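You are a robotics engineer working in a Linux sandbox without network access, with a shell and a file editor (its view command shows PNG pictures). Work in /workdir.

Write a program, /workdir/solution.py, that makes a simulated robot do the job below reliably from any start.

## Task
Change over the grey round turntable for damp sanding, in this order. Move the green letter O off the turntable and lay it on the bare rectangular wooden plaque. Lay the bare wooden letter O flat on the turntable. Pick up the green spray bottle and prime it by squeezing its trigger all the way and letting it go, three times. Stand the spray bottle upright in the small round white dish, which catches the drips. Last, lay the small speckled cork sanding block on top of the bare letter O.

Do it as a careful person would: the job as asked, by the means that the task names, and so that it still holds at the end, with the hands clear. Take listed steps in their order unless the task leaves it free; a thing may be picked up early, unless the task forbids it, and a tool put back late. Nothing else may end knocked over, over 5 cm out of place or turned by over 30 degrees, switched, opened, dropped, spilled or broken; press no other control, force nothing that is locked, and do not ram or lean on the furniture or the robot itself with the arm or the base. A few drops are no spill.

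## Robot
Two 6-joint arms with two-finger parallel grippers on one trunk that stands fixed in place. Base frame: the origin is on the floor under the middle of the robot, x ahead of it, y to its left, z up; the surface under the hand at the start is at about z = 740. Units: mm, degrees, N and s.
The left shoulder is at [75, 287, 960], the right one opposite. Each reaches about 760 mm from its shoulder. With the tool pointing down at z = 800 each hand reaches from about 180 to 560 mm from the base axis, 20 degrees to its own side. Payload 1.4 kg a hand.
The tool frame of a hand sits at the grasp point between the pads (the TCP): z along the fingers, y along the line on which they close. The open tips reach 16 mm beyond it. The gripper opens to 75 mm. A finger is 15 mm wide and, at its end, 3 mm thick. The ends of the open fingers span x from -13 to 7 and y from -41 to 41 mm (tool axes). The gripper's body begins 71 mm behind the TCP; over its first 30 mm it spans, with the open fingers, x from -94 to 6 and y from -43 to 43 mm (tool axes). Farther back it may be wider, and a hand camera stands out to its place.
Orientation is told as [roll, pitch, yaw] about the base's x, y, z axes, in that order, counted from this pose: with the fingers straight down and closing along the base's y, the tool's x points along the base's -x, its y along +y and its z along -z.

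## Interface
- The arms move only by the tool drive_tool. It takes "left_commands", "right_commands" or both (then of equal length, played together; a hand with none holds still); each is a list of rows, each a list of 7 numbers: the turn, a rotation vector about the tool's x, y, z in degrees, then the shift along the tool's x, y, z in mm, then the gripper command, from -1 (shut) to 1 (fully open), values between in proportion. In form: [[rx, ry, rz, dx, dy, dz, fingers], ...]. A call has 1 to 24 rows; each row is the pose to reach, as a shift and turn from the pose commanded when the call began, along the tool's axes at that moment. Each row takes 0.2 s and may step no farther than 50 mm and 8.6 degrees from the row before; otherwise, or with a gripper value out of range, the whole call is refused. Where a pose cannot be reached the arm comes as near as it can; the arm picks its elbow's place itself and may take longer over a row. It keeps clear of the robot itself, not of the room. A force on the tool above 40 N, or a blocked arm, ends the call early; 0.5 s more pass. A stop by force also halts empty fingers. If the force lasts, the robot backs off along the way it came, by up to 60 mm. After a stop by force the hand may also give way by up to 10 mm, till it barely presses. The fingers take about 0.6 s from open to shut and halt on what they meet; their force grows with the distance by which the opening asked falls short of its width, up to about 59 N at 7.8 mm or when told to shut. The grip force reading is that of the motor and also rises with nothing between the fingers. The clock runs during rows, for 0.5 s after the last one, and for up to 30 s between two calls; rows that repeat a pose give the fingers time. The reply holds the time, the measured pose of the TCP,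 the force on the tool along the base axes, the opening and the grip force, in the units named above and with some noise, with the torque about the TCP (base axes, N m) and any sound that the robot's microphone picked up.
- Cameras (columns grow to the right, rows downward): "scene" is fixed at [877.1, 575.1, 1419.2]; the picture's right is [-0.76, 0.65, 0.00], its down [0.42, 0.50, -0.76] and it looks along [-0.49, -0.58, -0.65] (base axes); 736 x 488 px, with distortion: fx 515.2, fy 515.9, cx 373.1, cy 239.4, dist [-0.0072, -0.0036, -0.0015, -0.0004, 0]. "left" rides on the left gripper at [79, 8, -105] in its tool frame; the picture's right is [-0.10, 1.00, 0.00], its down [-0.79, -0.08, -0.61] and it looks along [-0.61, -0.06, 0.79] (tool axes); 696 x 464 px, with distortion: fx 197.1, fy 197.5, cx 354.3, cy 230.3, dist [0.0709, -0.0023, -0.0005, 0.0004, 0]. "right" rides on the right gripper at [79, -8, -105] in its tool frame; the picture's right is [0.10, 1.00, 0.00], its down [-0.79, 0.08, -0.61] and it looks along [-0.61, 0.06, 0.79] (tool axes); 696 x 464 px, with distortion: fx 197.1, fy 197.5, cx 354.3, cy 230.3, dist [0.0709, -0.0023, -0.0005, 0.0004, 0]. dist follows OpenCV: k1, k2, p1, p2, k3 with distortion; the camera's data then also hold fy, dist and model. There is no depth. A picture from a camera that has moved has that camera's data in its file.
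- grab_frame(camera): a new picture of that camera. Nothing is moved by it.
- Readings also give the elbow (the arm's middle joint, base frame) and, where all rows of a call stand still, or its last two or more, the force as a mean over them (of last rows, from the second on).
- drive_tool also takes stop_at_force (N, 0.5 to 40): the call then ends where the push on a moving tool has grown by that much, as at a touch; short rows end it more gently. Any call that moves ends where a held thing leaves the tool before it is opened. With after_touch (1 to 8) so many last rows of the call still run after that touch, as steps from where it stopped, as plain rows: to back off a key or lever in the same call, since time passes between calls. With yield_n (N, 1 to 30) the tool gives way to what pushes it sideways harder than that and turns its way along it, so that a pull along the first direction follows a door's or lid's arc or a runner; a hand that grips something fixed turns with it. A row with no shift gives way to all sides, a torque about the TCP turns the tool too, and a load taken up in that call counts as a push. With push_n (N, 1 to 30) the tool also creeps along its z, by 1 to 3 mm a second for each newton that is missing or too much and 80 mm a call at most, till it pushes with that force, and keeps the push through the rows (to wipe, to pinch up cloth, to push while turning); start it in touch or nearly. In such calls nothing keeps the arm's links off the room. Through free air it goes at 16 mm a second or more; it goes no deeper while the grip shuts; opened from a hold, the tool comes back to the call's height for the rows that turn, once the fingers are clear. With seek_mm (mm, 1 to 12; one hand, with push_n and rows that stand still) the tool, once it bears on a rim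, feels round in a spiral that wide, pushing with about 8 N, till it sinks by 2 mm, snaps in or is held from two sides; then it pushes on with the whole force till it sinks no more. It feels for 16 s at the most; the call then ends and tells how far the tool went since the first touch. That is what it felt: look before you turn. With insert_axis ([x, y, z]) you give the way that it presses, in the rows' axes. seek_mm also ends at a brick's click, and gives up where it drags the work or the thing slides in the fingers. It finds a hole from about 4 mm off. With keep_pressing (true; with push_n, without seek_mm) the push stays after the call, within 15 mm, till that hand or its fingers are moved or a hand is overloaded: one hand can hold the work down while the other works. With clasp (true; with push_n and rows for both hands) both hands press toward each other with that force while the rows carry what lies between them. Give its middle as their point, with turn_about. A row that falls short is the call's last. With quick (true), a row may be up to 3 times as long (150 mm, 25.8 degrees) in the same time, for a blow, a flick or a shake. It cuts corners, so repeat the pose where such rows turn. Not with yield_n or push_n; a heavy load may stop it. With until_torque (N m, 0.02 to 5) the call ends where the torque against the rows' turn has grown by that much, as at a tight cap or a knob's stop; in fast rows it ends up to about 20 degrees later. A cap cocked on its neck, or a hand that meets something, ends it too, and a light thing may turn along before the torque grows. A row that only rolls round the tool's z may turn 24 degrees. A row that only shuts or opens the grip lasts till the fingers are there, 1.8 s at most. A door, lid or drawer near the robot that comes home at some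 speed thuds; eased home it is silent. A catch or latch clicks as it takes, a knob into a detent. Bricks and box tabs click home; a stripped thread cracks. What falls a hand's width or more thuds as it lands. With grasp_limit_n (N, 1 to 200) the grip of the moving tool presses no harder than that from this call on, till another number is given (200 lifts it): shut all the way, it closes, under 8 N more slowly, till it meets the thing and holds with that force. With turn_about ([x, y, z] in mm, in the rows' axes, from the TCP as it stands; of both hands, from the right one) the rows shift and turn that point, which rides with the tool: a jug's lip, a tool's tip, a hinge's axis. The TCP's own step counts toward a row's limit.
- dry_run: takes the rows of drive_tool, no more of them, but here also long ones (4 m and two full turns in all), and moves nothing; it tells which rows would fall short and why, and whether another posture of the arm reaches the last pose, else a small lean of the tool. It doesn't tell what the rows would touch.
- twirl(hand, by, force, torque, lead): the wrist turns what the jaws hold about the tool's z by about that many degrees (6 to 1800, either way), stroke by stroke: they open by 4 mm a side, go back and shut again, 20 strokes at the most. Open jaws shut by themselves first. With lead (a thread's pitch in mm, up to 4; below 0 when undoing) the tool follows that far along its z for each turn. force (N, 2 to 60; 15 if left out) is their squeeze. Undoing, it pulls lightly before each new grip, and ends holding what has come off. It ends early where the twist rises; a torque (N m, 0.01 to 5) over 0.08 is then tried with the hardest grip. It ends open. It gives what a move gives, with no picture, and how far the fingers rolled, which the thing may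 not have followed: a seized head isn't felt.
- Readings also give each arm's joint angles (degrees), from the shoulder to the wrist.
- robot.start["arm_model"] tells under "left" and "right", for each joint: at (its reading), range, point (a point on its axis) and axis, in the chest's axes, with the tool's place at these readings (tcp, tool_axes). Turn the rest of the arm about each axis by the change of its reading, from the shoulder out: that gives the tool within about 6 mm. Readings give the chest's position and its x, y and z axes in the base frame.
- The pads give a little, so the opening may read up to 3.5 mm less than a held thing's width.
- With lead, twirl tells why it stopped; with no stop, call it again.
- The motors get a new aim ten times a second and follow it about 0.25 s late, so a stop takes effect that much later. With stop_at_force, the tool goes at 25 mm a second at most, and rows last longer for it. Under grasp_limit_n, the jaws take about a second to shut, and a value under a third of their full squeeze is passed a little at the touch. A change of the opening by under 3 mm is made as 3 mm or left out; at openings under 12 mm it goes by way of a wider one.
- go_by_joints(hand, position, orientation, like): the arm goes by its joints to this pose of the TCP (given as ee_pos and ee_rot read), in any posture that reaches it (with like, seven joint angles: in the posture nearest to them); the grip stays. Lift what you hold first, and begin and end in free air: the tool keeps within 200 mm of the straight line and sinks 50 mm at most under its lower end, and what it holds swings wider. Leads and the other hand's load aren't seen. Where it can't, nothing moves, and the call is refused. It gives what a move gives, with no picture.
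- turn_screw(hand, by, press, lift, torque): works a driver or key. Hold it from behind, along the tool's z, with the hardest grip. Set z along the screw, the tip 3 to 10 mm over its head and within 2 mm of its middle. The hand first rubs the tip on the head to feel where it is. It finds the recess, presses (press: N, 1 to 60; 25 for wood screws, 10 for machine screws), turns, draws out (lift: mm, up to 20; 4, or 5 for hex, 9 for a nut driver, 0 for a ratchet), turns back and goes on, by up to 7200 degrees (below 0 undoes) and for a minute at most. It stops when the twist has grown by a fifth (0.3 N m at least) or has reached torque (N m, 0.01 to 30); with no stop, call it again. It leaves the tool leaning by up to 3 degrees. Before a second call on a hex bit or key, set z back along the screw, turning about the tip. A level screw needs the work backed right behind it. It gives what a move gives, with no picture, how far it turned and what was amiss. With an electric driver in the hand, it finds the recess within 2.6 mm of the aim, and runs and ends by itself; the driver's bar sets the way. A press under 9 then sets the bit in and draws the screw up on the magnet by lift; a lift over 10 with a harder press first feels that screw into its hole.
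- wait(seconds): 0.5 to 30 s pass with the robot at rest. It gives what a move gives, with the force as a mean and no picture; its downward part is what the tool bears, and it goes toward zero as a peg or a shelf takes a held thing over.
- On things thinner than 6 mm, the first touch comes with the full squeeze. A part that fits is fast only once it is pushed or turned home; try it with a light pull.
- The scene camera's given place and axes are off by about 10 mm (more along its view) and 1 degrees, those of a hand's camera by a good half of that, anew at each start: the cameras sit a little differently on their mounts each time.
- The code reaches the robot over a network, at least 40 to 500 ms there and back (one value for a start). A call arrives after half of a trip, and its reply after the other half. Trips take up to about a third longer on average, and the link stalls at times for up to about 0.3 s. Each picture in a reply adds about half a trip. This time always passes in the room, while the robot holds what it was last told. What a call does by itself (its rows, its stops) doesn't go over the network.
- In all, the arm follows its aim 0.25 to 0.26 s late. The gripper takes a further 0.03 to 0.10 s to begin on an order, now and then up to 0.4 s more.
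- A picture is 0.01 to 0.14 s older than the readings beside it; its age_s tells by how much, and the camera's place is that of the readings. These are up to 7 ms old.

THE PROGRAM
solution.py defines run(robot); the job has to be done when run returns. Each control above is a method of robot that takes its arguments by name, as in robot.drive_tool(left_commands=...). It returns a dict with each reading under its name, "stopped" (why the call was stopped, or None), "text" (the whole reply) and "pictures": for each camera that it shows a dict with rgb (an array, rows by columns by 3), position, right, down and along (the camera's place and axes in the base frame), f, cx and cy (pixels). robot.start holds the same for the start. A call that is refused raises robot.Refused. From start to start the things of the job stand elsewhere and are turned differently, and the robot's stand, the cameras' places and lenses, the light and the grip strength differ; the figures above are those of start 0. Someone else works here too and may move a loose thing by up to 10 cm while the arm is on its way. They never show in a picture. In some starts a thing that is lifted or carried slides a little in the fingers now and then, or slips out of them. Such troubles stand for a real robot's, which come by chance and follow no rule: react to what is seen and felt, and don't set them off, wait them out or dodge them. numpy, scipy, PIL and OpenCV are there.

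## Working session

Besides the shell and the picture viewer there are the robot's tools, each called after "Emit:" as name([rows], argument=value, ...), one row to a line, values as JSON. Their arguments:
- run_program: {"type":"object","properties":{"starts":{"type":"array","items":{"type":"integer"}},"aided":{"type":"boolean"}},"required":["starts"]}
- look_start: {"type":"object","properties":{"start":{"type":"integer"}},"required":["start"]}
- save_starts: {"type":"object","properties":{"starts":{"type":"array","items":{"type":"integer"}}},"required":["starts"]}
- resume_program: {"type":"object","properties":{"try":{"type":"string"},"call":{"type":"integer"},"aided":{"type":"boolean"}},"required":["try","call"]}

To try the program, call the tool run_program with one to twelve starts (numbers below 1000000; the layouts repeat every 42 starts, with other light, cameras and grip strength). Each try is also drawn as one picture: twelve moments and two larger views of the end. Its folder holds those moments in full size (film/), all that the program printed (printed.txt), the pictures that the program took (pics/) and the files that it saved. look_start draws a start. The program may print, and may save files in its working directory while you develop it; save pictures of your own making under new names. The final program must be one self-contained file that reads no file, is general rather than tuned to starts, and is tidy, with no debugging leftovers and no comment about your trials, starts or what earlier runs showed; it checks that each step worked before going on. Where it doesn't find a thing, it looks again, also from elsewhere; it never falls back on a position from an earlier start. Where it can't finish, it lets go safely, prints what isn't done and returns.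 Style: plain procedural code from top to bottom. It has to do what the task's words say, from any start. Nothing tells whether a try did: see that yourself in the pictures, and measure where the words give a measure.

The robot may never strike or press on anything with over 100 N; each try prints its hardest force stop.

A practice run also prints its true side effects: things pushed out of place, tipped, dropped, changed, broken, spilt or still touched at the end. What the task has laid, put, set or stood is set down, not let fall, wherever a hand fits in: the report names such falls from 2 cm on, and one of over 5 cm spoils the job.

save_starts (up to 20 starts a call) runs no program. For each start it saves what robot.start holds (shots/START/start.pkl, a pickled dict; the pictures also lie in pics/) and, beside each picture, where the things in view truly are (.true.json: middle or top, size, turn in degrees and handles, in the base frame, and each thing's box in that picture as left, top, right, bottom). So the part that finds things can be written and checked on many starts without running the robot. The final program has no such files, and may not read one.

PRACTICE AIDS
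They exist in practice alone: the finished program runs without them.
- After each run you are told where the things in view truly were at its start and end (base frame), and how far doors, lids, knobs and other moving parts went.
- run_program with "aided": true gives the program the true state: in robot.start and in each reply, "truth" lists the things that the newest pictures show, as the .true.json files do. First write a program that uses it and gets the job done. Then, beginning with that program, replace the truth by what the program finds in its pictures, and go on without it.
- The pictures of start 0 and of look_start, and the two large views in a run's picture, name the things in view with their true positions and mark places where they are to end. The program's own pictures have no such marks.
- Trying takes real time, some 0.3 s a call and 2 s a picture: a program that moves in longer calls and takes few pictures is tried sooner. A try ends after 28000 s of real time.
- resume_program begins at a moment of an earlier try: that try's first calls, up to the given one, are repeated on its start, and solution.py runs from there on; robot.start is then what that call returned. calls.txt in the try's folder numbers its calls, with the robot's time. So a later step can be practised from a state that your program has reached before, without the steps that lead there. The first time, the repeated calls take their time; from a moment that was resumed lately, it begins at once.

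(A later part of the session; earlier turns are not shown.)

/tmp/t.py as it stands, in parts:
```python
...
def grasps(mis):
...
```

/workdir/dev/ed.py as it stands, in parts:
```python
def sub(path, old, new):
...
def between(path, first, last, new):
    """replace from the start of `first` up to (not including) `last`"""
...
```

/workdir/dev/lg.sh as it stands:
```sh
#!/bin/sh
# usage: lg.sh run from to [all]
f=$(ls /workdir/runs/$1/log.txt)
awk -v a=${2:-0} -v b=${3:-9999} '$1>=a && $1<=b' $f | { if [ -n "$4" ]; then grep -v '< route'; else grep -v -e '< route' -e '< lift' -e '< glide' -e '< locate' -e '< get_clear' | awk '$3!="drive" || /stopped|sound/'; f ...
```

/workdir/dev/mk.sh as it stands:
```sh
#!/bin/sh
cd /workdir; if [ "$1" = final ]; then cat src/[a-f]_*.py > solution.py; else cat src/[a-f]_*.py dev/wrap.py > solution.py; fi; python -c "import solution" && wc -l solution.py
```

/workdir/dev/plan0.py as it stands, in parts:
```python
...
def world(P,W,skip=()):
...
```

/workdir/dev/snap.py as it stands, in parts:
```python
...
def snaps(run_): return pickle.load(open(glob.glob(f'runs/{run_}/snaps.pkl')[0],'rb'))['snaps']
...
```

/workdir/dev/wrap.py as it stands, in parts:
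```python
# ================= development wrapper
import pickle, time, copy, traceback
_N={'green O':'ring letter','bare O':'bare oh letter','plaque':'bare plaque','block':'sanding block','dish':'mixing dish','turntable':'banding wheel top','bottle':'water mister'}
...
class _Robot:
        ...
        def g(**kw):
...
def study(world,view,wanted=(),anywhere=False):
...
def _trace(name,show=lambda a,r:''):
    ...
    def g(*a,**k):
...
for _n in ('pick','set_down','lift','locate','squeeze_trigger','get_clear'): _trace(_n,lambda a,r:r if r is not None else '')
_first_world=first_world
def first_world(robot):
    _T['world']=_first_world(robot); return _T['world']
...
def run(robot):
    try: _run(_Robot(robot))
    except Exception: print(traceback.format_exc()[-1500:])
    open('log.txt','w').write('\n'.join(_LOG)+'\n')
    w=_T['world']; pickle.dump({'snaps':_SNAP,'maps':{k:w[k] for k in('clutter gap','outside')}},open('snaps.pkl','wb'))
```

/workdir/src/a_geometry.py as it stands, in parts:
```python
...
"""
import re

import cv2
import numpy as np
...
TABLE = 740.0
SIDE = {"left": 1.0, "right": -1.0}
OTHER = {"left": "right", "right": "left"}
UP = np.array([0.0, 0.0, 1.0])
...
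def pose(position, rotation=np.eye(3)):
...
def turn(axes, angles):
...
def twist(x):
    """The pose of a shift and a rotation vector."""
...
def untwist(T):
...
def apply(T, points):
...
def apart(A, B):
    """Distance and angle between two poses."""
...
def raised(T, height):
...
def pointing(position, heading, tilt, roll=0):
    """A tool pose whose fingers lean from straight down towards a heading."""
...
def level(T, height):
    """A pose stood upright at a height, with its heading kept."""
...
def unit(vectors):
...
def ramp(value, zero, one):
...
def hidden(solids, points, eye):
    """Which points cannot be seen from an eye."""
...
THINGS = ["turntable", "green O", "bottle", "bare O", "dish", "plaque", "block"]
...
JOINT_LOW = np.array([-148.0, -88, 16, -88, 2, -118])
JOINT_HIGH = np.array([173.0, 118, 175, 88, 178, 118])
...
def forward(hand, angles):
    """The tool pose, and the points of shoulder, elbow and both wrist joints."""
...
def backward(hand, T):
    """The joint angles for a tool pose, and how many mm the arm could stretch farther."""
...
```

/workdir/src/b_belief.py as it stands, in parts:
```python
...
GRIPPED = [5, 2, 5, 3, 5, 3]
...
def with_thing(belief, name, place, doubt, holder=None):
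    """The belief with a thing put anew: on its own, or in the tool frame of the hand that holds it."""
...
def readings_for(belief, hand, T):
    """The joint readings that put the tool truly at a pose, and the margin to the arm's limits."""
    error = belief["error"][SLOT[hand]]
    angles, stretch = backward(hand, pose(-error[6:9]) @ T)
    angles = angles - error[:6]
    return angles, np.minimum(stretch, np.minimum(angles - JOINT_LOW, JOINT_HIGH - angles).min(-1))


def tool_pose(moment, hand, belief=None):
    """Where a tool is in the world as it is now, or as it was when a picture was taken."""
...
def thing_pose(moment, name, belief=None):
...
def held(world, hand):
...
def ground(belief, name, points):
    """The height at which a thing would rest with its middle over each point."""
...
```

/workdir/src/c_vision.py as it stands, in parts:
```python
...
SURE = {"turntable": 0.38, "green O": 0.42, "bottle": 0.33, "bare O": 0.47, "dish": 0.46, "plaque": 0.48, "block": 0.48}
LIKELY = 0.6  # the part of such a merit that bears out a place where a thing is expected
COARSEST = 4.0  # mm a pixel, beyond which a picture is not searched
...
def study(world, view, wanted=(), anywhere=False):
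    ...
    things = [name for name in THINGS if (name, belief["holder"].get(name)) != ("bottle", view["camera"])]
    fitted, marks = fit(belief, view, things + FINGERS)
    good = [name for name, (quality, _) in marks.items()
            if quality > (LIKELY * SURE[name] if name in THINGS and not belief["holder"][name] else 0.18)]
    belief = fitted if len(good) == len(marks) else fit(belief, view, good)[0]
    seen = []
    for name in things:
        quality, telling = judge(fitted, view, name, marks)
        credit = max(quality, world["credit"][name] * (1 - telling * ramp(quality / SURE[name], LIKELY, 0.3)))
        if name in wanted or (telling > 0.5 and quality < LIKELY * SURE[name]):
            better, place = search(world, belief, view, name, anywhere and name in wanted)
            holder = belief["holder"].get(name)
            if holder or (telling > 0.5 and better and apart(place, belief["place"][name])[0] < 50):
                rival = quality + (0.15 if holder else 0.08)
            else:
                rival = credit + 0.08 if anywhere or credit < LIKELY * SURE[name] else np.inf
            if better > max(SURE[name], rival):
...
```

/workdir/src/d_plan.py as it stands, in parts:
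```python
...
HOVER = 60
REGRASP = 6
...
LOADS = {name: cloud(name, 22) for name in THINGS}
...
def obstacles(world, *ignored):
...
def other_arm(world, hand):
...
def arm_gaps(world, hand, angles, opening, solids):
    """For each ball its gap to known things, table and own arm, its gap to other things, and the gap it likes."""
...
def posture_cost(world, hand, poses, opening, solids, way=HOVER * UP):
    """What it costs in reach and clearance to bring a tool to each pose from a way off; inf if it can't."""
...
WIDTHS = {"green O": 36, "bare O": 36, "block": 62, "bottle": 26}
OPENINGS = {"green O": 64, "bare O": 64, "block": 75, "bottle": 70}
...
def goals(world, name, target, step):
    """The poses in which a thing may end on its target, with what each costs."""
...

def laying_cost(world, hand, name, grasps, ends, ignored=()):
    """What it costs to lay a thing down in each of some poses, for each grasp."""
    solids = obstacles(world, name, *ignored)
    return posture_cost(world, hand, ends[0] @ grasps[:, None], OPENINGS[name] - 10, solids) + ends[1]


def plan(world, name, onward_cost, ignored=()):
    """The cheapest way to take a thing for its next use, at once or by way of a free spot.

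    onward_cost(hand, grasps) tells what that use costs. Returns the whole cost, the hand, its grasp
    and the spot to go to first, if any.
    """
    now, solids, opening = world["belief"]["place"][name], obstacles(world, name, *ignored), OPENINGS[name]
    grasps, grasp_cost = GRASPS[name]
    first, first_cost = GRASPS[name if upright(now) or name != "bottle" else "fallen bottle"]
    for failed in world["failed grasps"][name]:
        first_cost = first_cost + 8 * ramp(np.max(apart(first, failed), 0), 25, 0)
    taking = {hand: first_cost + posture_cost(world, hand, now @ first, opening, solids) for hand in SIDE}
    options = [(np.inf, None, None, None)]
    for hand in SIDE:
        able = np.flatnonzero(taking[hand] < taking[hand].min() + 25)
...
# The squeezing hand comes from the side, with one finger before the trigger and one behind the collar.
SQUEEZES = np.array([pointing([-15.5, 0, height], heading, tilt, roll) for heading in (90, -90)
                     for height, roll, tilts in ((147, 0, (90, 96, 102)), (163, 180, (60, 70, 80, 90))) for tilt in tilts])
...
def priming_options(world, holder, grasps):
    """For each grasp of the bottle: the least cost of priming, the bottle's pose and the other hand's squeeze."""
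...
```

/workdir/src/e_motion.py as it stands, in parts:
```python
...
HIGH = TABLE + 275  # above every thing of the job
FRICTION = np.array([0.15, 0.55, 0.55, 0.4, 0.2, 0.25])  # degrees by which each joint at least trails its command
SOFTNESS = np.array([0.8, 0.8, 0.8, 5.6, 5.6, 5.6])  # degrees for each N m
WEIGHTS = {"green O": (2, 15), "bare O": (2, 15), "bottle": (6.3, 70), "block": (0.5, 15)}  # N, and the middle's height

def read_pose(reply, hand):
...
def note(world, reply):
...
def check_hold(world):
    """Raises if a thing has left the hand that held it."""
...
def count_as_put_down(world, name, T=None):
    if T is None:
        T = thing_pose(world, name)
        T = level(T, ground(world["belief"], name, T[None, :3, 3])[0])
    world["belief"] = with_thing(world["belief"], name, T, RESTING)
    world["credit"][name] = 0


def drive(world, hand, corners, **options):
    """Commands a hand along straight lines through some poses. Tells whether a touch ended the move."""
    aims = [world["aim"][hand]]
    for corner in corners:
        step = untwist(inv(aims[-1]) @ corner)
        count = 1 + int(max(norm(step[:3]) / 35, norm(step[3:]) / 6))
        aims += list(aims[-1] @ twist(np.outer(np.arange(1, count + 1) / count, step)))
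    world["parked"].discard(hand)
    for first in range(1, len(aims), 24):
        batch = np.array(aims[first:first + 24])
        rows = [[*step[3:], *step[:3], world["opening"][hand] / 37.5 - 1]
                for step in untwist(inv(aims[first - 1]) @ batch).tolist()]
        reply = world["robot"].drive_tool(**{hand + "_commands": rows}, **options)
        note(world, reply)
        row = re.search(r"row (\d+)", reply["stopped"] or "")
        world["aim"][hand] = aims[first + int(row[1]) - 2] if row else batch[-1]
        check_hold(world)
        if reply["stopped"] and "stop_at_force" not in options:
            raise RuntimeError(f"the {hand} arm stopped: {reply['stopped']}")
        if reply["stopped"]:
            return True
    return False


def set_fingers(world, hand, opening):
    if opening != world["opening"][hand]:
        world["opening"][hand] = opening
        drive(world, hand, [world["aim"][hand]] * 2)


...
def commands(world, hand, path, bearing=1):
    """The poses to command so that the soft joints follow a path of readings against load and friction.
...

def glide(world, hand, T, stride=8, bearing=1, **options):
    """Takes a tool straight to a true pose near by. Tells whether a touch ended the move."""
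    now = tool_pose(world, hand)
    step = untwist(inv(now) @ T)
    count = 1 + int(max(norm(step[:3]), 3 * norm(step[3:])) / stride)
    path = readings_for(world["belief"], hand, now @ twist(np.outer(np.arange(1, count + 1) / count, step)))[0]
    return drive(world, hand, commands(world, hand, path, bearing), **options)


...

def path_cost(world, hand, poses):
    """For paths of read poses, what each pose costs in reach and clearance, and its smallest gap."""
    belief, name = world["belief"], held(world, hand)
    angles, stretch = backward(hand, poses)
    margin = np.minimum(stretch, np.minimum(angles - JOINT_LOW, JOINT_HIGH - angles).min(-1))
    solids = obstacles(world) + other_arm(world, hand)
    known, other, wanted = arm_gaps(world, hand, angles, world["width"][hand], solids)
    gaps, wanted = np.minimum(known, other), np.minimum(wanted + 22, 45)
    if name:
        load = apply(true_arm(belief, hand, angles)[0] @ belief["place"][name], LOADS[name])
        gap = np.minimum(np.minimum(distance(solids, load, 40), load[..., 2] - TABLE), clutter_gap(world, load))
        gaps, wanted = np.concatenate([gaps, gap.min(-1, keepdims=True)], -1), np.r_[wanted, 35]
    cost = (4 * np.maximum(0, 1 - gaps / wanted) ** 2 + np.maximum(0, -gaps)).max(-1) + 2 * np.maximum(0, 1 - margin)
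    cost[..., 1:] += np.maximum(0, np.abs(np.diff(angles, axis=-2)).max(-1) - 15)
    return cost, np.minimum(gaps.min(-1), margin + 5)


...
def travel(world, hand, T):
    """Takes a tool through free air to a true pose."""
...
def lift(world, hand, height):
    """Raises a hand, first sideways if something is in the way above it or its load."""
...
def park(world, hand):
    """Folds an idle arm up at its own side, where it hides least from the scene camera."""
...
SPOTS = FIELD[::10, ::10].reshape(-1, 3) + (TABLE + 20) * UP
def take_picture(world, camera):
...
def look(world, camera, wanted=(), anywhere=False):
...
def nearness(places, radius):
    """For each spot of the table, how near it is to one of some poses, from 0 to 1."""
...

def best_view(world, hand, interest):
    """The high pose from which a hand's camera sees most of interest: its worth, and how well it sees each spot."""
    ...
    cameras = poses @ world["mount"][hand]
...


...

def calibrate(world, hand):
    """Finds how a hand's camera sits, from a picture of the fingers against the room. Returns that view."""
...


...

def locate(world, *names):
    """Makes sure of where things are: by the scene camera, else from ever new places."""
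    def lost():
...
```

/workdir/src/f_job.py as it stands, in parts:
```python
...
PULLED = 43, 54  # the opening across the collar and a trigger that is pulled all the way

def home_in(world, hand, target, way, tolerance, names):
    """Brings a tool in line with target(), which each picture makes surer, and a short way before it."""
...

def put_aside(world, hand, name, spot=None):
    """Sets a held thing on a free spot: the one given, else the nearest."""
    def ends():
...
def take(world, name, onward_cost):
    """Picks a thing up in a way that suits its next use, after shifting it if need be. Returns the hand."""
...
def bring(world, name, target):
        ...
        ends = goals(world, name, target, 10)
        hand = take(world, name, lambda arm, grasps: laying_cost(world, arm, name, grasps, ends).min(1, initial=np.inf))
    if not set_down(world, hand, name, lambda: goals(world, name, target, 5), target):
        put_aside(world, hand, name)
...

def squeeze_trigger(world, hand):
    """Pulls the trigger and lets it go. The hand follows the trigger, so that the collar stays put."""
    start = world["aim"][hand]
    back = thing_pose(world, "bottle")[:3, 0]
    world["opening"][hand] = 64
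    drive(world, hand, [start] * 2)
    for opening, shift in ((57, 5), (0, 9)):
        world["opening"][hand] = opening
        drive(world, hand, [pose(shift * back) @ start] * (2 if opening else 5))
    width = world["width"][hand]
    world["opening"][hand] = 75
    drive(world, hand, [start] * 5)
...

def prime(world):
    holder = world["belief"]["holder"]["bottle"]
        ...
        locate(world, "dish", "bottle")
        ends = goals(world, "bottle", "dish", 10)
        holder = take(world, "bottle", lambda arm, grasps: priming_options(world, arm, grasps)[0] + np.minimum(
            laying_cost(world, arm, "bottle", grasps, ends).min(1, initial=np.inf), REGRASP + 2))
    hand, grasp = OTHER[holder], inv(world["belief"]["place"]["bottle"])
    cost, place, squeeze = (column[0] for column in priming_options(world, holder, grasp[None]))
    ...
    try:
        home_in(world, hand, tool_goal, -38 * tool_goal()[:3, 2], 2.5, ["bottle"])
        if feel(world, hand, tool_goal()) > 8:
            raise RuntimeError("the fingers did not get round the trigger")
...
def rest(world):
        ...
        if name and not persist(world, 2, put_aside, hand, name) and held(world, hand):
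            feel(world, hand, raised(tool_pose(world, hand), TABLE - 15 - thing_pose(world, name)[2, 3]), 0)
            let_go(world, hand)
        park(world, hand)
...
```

```bash
cd /workdir; export OMP_NUM_THREADS=1; W=190 dev/lg.sh 011_start6 48 66; echo; W=190 dev/lg.sh 011_start2 0 9999 | grep -B12 'plaque. False' | head -16; echo;  W=190 dev/lg.sh 011_start0 0 9999 | grep -B6 'dish. False' | head -12
```

```text
 48 111.8 look#25 scene tur bar | tur gre bot bar dis blo | (-2,-1,0)
 48 111.8 < plan [bare O] cost 4.3 right [451.6 -268.9 763.9] h-67 t52 spot False
 51 124.7 < travel [left] [233.6 506.8 1050. ] h50 t20 miss [-0.6 -0.7 2.2]
 53 130.9 < travel [right] [451.6 -268.9 823.9] h-67 t52 miss [-2.1 0.8 -1.1]
 55 132.2 look#26 right bar | bar | (-2,-0,0)
 57 134.2 look#27 right bar | bar | (-2,-0,0)
 57 134.2 < home_in [right] miss [-1.9 -1.6 -1.4] 0.4deg
 61 141.5 look#28 right bar | bar | (-2,-0,0) bar(1,0,0 t1/1)
 61 141.5 < pick [right, bare O]
 63 147.7 < travel [right] [670.3 -89.7 880.5] h7 t52 miss [-2.9 0.1 -3.3]
 64 147.7 look#29 right bar tur? | bar | (-2,-0,-0) bar(1,-3,-7 t7/6)
 65 147.7 look#30 scene tur | tur gre bot bar dis | (-2,-0,0) bar(5,-2,7 t5/6)
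 65 147.7 < set_down [right, bare O, turntable] False

 23 77.4 look#16 scene pla gre | tur gre bot bar dis pla blo | (3,2,0)
 23 77.4 < plan [green O] cost 5.7 right [554.9 -146.9 826.5] h29 t56 spot False
 25 90.0 < travel [left] [233.6 506.8 1050. ] h50 t20 miss [-2. -1.8 -0.3]
 28 98.8 < travel [right] [554.9 -146.9 886.5] h29 t56 miss [-2. -0.2 -0.3]
 30 100.0 look#17 right gre | tur gre pla | (3,2,0)
 32 104.7 look#18 right gre | gre pla | (3,2,0)
 32 104.7 < home_in [right] miss [-1.2 -0.7 -2. ] 0.6deg
 36 115.1 look#19 right gre | tur gre pla | JUMP [gre] (3,3,0) gre(1,-1,0 t13/14)
 36 115.1 < pick [right, green O]
 38 124.2 < travel [right] [579.6 54.4 849. ] h53 t41 miss [-2.6 -0.2 -1. ]
 39 124.2 look#20 right gre pla? | gre | (2,3,0) gre(-5,-2,-21 t6/3)
 40 124.2 look#21 scene pla | tur gre bot bar dis pla blo | (3,2,1) gre(2,-1,1 t2/1)
 40 124.2 < set_down [right, green O, plaque] False

115 233.5 < home_in [right] miss [0.1 0.7 -1.9] 0.5deg
120 242.3 < squeeze_trigger [right] True
124 247.7 < squeeze_trigger [right] True
128 253.0 < squeeze_trigger [right] True
130 255.4 look#45 right bot? | | (4,-3,0) bot(1,3,7 t3/3)
133 266.2 < travel [right] [233.6 -506.8 1050. ] h-50 t20 miss [-1.2 1.9 -1.3]
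133 266.2 < set_down [left, bottle, dish] False
```

```bash
cd /workdir; export OMP_NUM_THREADS=1; python - <<'E'
import sys; sys.path.insert(0,'dev')
from ed import *
sub('c','LIKELY = 0.6 ','LIKELY = 0.55 ')
sub('c','ramp(quality / SURE[name], LIKELY, 0.3)','ramp(quality / SURE[name], 0.45, 0.2)')
E
cat > dev/t10.py <<'E'
import sys; sys.path.insert(0,'dev')
from snap import *
def world_at(run_,k):
    D=pickle.load(open(f'runs/{run_}/snaps.pkl','rb')); s=D['snaps'][k]; w={**s['world'],**D['maps'],'belief':s['after'],'dice':np.random.default_rng(0)}
    return w
if __name__=='__main__':
  for run_,k,name,target in [('011_start6',28,'bare O','turntable'),('011_start6',30,'bare O','turntable'),('011_start2',21,'green O','plaque'),('011_start0',45,'bottle','dish')]:
    w=world_at(run_,k); hand=w['belief']['holder'][name]; g=inv(w['belief']['place'][name]); ends=goals(w,name,target,5)
    print(run_,k,'tool in thing',g[:3,3],'tilt %.0f'%np.degrees(np.arccos(-g[2,2])),len(ends[0]))
    for d in (-8,-4,0,4,8):
        g2=g@pose([0,0,0],turn('y',d)); c=laying_cost(w,hand,name,g2[None],ends)[0]
        T=ends[0]@g2; q,m=readings_for(w['belief'],hand,T); _,m2=readings_for(w['belief'],hand,raised(T,60)); ok=np.minimum(m,m2)>2
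        kn=arm_gaps(w,hand,q,OPENINGS[name]-10,obstacles(w,name))[0]
        print('  ',d,'tilt %.0f'%np.degrees(np.arccos(-g2[2,2])),'cost %.1f'%c.min(),'reach',ok.sum(),'best margin %.0f'%np.minimum(m,m2).max(),'gap',kn[ok].min(1).max(initial=-99).round(1), kn[ok][kn[ok].min(1).argmax()].argmin() if ok.any() else '')
E
python dev/t10.py
```

```text
011_start6 28 tool in thing [36.8 -6.5 21.4] tilt 53 1080
   -8 tilt 61 cost 0.0 reach 140 best margin 52 gap 10.0 27
   -4 tilt 57 cost 1.1 reach 93 best margin 43 gap 9.0 27
   0 tilt 53 cost 2.8 reach 48 best margin 28 gap 9.0 27
   4 tilt 49 cost 6.7 reach 13 best margin 14 gap 8.0 27
   8 tilt 45 cost inf reach 0 best margin -2 gap -99.0 
011_start6 30 tool in thing [37.2 -4.3 25.2] tilt 46 1080
   -8 tilt 54 cost 2.6 reach 54 best margin 30 gap 13.0 27
   -4 tilt 50 cost 6.3 reach 18 best margin 15 gap 12.0 27
   0 tilt 46 cost inf reach 0 best margin 0 gap -99.0 
   4 tilt 42 cost inf reach 0 best margin -15 gap -99.0 
   8 tilt 38 cost inf reach 0 best margin -31 gap -99.0 
011_start2 21 tool in thing [15.9 53.6 33.8] tilt 39 2636
   -8 tilt 47 cost 6.1 reach 151 best margin 19 gap 22.0 27
   -4 tilt 43 cost 19.0 reach 9 best margin 5 gap 21.0 27
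   0 tilt 39 cost inf reach 0 best margin -10 gap -99.0 
   4 tilt 35 cost inf reach 0 best margin -24 gap -99.0 
   8 tilt 31 cost inf reach 0 best margin -39 gap -99.0 
011_start0 45 tool in thing [ -6.7   0.2 220.8] tilt 41 72
   -8 tilt 49 cost 0.0 reach 15 best margin 32 gap 37.0 32
   -4 tilt 45 cost 0.8 reach 10 best margin 15 gap 37.0 32
   0 tilt 41 cost inf reach 0 best margin -2 gap -99.0 
   4 tilt 37 cost inf reach 0 best margin -19 gap -99.0 
   8 tilt 33 cost inf reach 0 best margin -36 gap -99.0 
```

```bash
cd /workdir; export OMP_NUM_THREADS=1; cat > /tmp/e2.py <<'E'
import sys; sys.path.insert(0,'dev')
from ed import *
sub('a','import re\n\n','')
sub('b','''    return angles, np.minimum(stretch, np.minimum(angles - JOINT_LOW, JOINT_HIGH - angles).min(-1))''',
'''    return angles, np.minimum(stretch / 1.5, np.minimum(angles - JOINT_LOW, JOINT_HIGH - angles).min(-1))''')
# ---- plan
sub('d','''def laying_cost(world, hand, name, grasps, ends, ignored=()):
    """What it costs to lay a thing down in each of some poses, for each grasp."""
    solids = obstacles(world, name, *ignored)
    return posture_cost(world, hand, ends[0] @ grasps[:, None], OPENINGS[name] - 10, solids) + ends[1]
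''','''def laying_cost(world, hand, name, grasps, ends):
    """What it costs to lay a thing down in each of some poses, for each grasp."""
    return posture_cost(world, hand, ends[0] @ grasps[:, None], OPENINGS[name] - 10, obstacles(world, name)) + ends[1]


def cheapest_laying(world, name, ends):
    """The onward cost for a plan whose end is one of some poses."""
    return lambda hand, grasps: laying_cost(world, hand, name, grasps, ends).min(1, initial=np.inf)
''')
sub('d','def plan(world, name, onward_cost, ignored=()):','def plan(world, name, onward_cost):')
sub('d','obstacles(world, name, *ignored), OPENINGS[name]','obstacles(world, name), OPENINGS[name]')
sub('d','''SQUEEZES = np.array([pointing([-15.5, 0, height], heading, tilt, roll) for heading in (90, -90)''',
'''SQUEEZES = np.array([pointing([-15.5, 0, height], heading, tilt, roll) @ pose([0, 0, 4]) for heading in (90, -90)''')
# ---- motion
sub('e','''SOFTNESS = np.array([0.8, 0.8, 0.8, 5.6, 5.6, 5.6])''','''SOFTNESS = np.array([0.72, 0.72, 0.72, 5.7, 5.7, 5.7])''')
sub('e','"bottle": (6.3, 70)','"bottle": (5.4, 70)')
between('e','def drive','def set_fingers','''def drive(world, hand, corners):
    """Commands a hand along straight lines through some poses."""
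    aims = [world["aim"][hand]]
    for corner in corners:
        step = untwist(inv(aims[-1]) @ corner)
        count = 1 + int(max(norm(step[:3]) / 35, norm(step[3:]) / 6))
        aims += list(aims[-1] @ twist(np.outer(np.arange(1, count + 1) / count, step)))
    world["parked"].discard(hand)
    for first in range(1, len(aims), 24):
        batch = np.array(aims[first:first + 24])
        rows = [[*step[3:], *step[:3], world["opening"][hand] / 37.5 - 1]
                for step in untwist(inv(aims[first - 1]) @ batch).tolist()]
        reply = world["robot"].drive_tool(**{hand + "_commands": rows})
        note(world, reply)
        world["aim"][hand] = read_pose(reply, hand) if reply["stopped"] else batch[-1]
        check_hold(world)
        if reply["stopped"]:
            raise RuntimeError(f"the {hand} arm {reply['stopped']}")


''')
between('e','def glide','def path_cost','''def glide(world, hand, T, stride=8, easing=0):
    """Takes a tool straight to a true pose near by. With easing it hands its load over to what lies beneath."""
    now = tool_pose(world, hand)
    step = untwist(inv(now) @ T)
    count = 1 + int(max(norm(step[:3]), 3 * norm(step[3:])) / stride)
    shares = np.arange(1, count + 1)[:, None] / count
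    path = readings_for(world["belief"], hand, now @ twist(shares * step))[0]
    drive(world, hand, commands(world, hand, path, 1 - easing * shares))


def feel(world, hand, T):
    """Takes a tool slowly to a pose among things, and returns how far off it stays."""
    miss = np.inf
    for _ in range(3):
        glide(world, hand, T, 4)
        miss, before = apart(tool_pose(world, hand), T)[0], miss
        if miss < 3 or miss > before - 1.5:
            break
    return miss


''')
between('e','def best_view','def calibrate','''def best_view(world, hand, spots, interest, flank):
    """The high pose from which a hand's camera sees most of interest: its worth, and how well it sees each spot.

    A flank is a direction across which the camera is to look.
    """
    bearing, far, height, askew, tilt = world["dice"].uniform([-120, 200, 0, -50, 0], [120, 640, 50, 50, 55], (1500, 5)).T
    places = [60, 300 * SIDE[hand], HIGH] + far[:, None] * turn("z", bearing)[..., 0] + np.outer(height, UP)
    poses = pointing(places, bearing + askew, tilt)
    for way in (-15, HOVER):
        poses = poses[posture_cost(world, hand, poses, 75, obstacles(world) + other_arm(world, hand), way * UP) < 0.5]
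    cameras = poses @ world["mount"][hand]
    local = apply(inv(cameras), spots)
    across, down = (local[..., k] / np.maximum(local[..., 2], 1) for k in (0, 1))
    shown = (ramp(np.abs(across), 1.4, 1) * ramp(down, -1.05, -0.85) * ramp(norm(local, axis=-1), 750, 300)
             * ramp(down - 0.5 * ramp(np.abs(across), 0.4, 1.1), 0, -0.2)
             * (1 - (unit(spots - cameras[:, None, :3, 3]) @ flank) ** 2))
    solids = obstacles(world, *(name for name in THINGS if name != "bottle")) + other_arm(world, hand)
    options = [(0, hand, None, None)]
    for k in np.argsort(-shown @ interest)[:25]:
        clear = shown[k] * ~hidden(solids, spots, cameras[k, :3, 3])
        options.append((clear @ interest, hand, poses[k], clear))
    return max(options, key=lambda option: option[0])


def go_and_see(world, hands, interest):
    """Brings a free hand to the best view of the table. Returns its picture and how well that shows each spot."""
    _, hand, T, shown = max((best_view(world, hand, SPOTS, interest, 0 * UP) for hand in hands), key=lambda option: option[0])
    if T is None:
        raise RuntimeError("no place to look from")
    travel(world, hand, T)
    set_fingers(world, hand, 75)
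    return take_picture(world, hand), shown


def watch_bottle(world, hand):
    """Brings the free hand to where its camera sees the bottle's broad side and the dish below it, if it can."""
    bottle = thing_pose(world, "bottle")
    spots = np.vstack([apply(bottle, LOADS["bottle"][::2]), apply(thing_pose(world, "dish"), LOADS["dish"])])
    worth, _, T, _ = best_view(world, hand, spots, np.full(len(spots), 1 / len(spots)), bottle[:3, 0])
    if worth > 0.05:
        travel(world, hand, T)


''')
# ---- job
between('f','def home_in','def put_aside','''def home_in(world, hand, target, way, tolerance, names, cameras):
    """Brings a tool in line with target(), which each picture makes surer, and a short way before it."""
    for count in range(6):
        glide(world, hand, pose(way) @ target())
        for camera in cameras * (count % 2 == 0):
            look(world, camera, names)
        T, now = target(), tool_pose(world, hand)
        miss = norm(np.cross(T[:3, 3] - now[:3, 3], unit(way)))
        if miss < tolerance * (1 + 0.2 * count) and apart(T, now)[1] < 2 + 0.4 * count:
            return
        if miss > 35:
            break
    raise RuntimeError(f"the {hand} hand did not come in line with the {names[-1]}")


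def pick(world, hand, name, grasp):
    """Grips a thing and lifts it. The hand comes from above, or along its fingers to see more of a tall thing."""
    park(world, OTHER[hand])
    planned = thing_pose(world, name)
    way = -1.3 * (planned @ grasp)[:3, 2]
    if name != "bottle" or posture_cost(world, hand, planned @ grasp, 75, obstacles(world, name), HOVER * way) > 12:
        way = UP
    travel(world, hand, pose(HOVER * way) @ planned @ grasp)
    set_fingers(world, hand, OPENINGS[name])
    if name not in look(world, hand, [name]):
        look(world, "scene", [name])
    if lost(world, name) or np.max(apart(planned, thing_pose(world, name))) > 16:
        raise RuntimeError(f"the {name} is not where it was")
    world["failed grasps"][name].append(grasp)
    home_in(world, hand, lambda: thing_pose(world, name) @ grasp, 35 * way, 3, [name], [hand])
    world["touched"].add(name)
    if feel(world, hand, thing_pose(world, name) @ grasp) > 7:
        raise RuntimeError(f"the fingers did not get down round the {name}")
    set_fingers(world, hand, 0)
    if not -7 < world["width"][hand] - WIDTHS[name] < 12:
        set_fingers(world, hand, OPENINGS[name])
        raise RuntimeError(f"the fingers missed the {name}")
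    hold = inv(tool_pose(world, hand)) @ thing_pose(world, name)
    world["belief"] = with_thing(world["belief"], name, hold, GRIPPED, hand)
    lift(world, hand, HOVER - 10)
    world["failed grasps"][name].pop()
    look(world, "scene" if name == "bottle" else hand, [name])


def best_end(world, hand, name, ends, inertia):
    """Of some poses for a held thing, the one that suits the way it is held, or None.

    Where reach is short it may come down a little aslant, and pivots level between the pads.
    """
    grasp, now = inv(world["belief"]["place"][name]), thing_pose(world, name)
    change = norm(ends[0][:, :2, 3] - now[:2, 3], axis=1) + 2 * apart(ends[0], now)[1]
    slants = np.array([0, -3, 3] if name == "bottle" else [0, -4, 4, -8, 8])
    poses = ends[0] @ twist(np.outer(slants, [0, 0, 0, *grasp[:3, 1]]))[:, None]
    cost = laying_cost(world, hand, name, grasp[None, None], (poses[:, None], ends[1]))[:, 0]
    cost = cost + inertia * change + np.abs(slants)[:, None]
    return poses.reshape(-1, 4, 4)[cost.argmin()] if np.isfinite(cost.min(initial=np.inf)) else None


def set_down(world, hand, name, ends, target=None):
    """Lays a held thing in one of the poses that ends() gives. Returns False if none is in reach."""
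    names = [name, target] if target else [name]
    cameras = ["scene", OTHER[hand]] if target == "dish" else ["scene" if name == "bottle" else hand]

    def base():
        return thing_pose(world, target) if target else np.eye(4)

    for count in range(4):
        end = best_end(world, hand, name, ends(), 0.03 if count else 0.002)
        if end is None:
            return False
        if count and np.max(apart(raised(end, HOVER), thing_pose(world, name))) < 22:
            break
        park(world, OTHER[hand])
        travel(world, hand, raised(end, HOVER) @ inv(world["belief"]["place"][name]))
        look(world, cameras[0], names)
        locate(world, *names[1:])
    if target == "dish":
        watch_bottle(world, OTHER[hand])
    end = inv(base()) @ end

    def tool_goal():
        return base() @ end @ inv(world["belief"]["place"][name])

    for height, tolerance in {"dish": [(33, 2.5), (11, 1.5)], "plaque": [(45, 2.5)]}.get(target, [(33, 4)]):
        home_in(world, hand, tool_goal, height * UP, tolerance, names, cameras)
    if feel(world, hand, raised(tool_goal(), 3)) < 15:
        glide(world, hand, raised(tool_goal(), -13), 3, easing=1)
    if target == "dish":
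        look(world, OTHER[hand], names)
    floor = (base() @ end)[2, 3]
    if apply(thing_pose(world, name), LOADS[name])[:, 2].min() > floor + (4 if target == "dish" else 7):
        raise RuntimeError(f"the {name} met something before it was down")
    if thing_pose(world, name)[2, 3] < floor - 9:
        raise RuntimeError(f"the {name} found no rest")
    let_go(world, hand, level(thing_pose(world, name), floor))
    return True


def let_go(world, hand, T=None):
    """Takes the strain out of the arm, so that it does not spring, then opens the fingers and rises."""
    name = held(world, hand)
    count_as_put_down(world, name, T)
    drive(world, hand, [forward(hand, world["angles"][hand])[0]] * 2)
    set_fingers(world, hand, min(75, world["width"][hand] + (40 if name == "bottle" else 20)))
    glide(world, hand, raised(tool_pose(world, hand), HOVER))
    look(world, hand, [name])


''')
sub('f','''lambda arm, grasps: laying_cost(world, arm, name, grasps, ends).min(1, initial=np.inf))
''','''cheapest_laying(world, name, ends))
''')
between('f','def squeeze_trigger','def prime','''def squeeze_trigger(world, hand):
    """Pulls the trigger and lets it go. Tells whether it went all the way and came back."""
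    widths = []
    for opening in (0, 75):
        world["opening"][hand] = opening
        drive(world, hand, [world["aim"][hand]] * 6)
        widths.append(world["width"][hand])
    return PULLED[0] < widths[0] < PULLED[1] and widths[1] > 70


''')
sub('f','''        ends = goals(world, "bottle", "dish", 10)
        holder = take(world, "bottle", lambda arm, grasps: priming_options(world, arm, grasps)[0] + np.minimum(
            laying_cost(world, arm, "bottle", grasps, ends).min(1, initial=np.inf), REGRASP + 2))
''','''        standing = cheapest_laying(world, "bottle", goals(world, "bottle", "dish", 10))
        holder = take(world, "bottle", lambda arm, grasps: (priming_options(world, arm, grasps)[0]
                                                            + np.minimum(standing(arm, grasps), REGRASP + 2)))
''')
sub('f','''-38 * tool_goal()[:3, 2], 2.5, ["bottle"])
        if feel(world, hand, tool_goal()) > 8:''','''-42 * tool_goal()[:3, 2], 2.5, ["bottle"], [hand])
        if feel(world, hand, tool_goal()) > 7:''')
sub('f','''            feel(world, hand, raised(tool_pose(world, hand), TABLE - 15 - thing_pose(world, name)[2, 3]), 0)
''','''            T = thing_pose(world, name)
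            height = T[2, 3] - ground(world["belief"], name, T[None, :3, 3])[0]
            feel(world, hand, raised(tool_pose(world, hand), -height))
            glide(world, hand, raised(tool_pose(world, hand), -13), 3, easing=1)
''')
between('e','def locate',None,'''def lost(world, name):
    return world["credit"][name] < LIKELY * SURE[name]


def locate(world, *names):
    """Makes sure of where things are: by the scene camera, else from ever new places."""
    def missing():
        return [name for name in names if lost(world, name)]

    look(world, "scene", names)
    hands = [hand for hand in SIDE if not held(world, hand)]
    unseen = np.ones(len(SPOTS))
    for count in range(6):
        if not missing():
            return
        interest = nearness([thing_pose(world, name) for name in missing()], 70 + 50 * count)
        view, shown = go_and_see(world, hands, interest * unseen)
        unseen *= 1 - 0.7 * shown
        study(world, view, missing(), count > 1)
        if missing() and count % 2:
            for hand in hands:
                park(world, hand)
            look(world, "scene", missing(), count > 1)
    if missing():
        raise RuntimeError("lost sight of the " + " and the ".join(missing()))
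''')
sub('dev/wrap.py','''_first_world=first_world
''','''_JOINTS=[]
_drive=drive
def drive(world,hand,corners):
    q0=world['angles'][hand]; _drive(world,hand,corners); n=held(world,hand)
    _JOINTS.append((_T['calls'],hand,q0,world['angles'][hand],backward(hand,world['aim'][hand])[0],n,world['belief']['place'].get(n),sys._getframe(1).f_code.co_name))
_trace('watch_bottle')
_first_world=first_world
''')
sub('dev/wrap.py','import pickle,','import sys, pickle,')
sub('dev/wrap.py',"pickle.dump({'snaps':_SNAP,","pickle.dump({'snaps':_SNAP,'joints':_JOINTS,")
E
python /tmp/e2.py; ls /tmp/w*.pkl | wc -l; cat dev/t8.py; cat dev/top.py
```

```text
46
import sys; sys.path.insert(0,'dev')
from load import *
def desc(T):
    z=T[:3,2]; return 'h%.0f t%.0f'%(np.degrees(np.arctan2(z[1],z[0])),np.degrees(np.arccos(-z[2])))
def bend(g): return '*' if abs(g[0,1])<0.99 else ''
def job(i):
    w=pickle.load(open(f'/tmp/w{i}.pkl','rb')); out=f'{i:2d} '
    for name,target in (('green O','plaque'),('bare O','turntable')):
        ends=goals(w,name,target,10); ig=('bottle',) if 'nob' in sys.argv else ()
        for stage in range(2):
            c,hand,grasp,spot=plan(w,name,lambda arm,g: laying_cost(w,arm,name,g,ends,ig).min(1,initial=np.inf),ig)
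            if hand is None: out+='| NONE'; break
            out+=f'| {c:.0f} {hand[0]}{bend(grasp)} {desc(thing_pose(w,name)@grasp)} '
            if spot is None:
                e=ends[0][laying_cost(w,hand,name,grasp[None],ends,ig)[0].argmin()]; w['belief']=with_thing(w['belief'],name,e,RESTING)
                if stage<2 and name=='green O':
                    r=inv(thing_pose(w,target))@e; out+='> %.0f,%.0f a%.0f '%(*r[:2,3],abs(np.degrees(np.arctan2(r[1,0],r[0,0]))%180-90))
                break
            out+='@%.0f'%spot[2,3]; w['belief']=with_thing(w['belief'],name,spot,RESTING)
        out+='  |'
    return out
if __name__=='__main__':
    from multiprocessing import Pool
    for l in Pool(2).imap(job,[int(a) for a in sys.argv[1:] if a.isdigit()] or [i for i in ids if i<42]): print(l,flush=True)
import sys; sys.path.insert(0,'dev')
from load import *
def top(w,extra=()):
    g=w['clutter gap']; im=np.zeros(g.shape+(3,),np.uint8); im[g<0]=(90,90,90); im=cv2.resize(im,None,fx=3,fy=3,interpolation=cv2.INTER_NEAREST)
    px=lambda p:np.int32((p[...,[1,0]]-FIELD[0,0,[1,0]])/CELL*3+1)
    for (n,T),c in zip([(n,w['belief']['place'][n]) for n in THINGS if n in w['belief']['place']]+list(extra),[(200,200,255),(0,255,150),(0,160,0),(255,200,100),(255,255,255),(255,120,0),(200,100,50)]+[(255,0,255)]*9):
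        for pc in SHAPES[n][:1]+SHAPES[n][3:4]: cv2.polylines(im,[px(apply(T,skin(pc['rows'],4)[0][1]))],True,c,2)
    for s in (300,-300): cv2.circle(im,tuple(int(x) for x in px(np.array([60.,s,0]))),8,(255,0,0),-1)
    return im[60:640,230:830][::-1,::-1].copy()
if __name__=='__main__':
    L=sys.argv[1:]; montage([top(pickle.load(open(f'/tmp/w{i}.pkl','rb'))) for i in L],3,size=(600,580),labels=L)
```

```bash
cd /workdir; export OMP_NUM_THREADS=1; python - <<'E'
import sys; sys.path.insert(0,'dev')
from ed import *
sub('f','if feel(world, hand, raised(tool_goal(), 3)) < 15:','if feel(world, hand, raised(tool_goal(), 3)) < (6 if target == "dish" else 14):')
E
python dev/top.py 4 10 29 31 34 37
```

```text
(no output)
```

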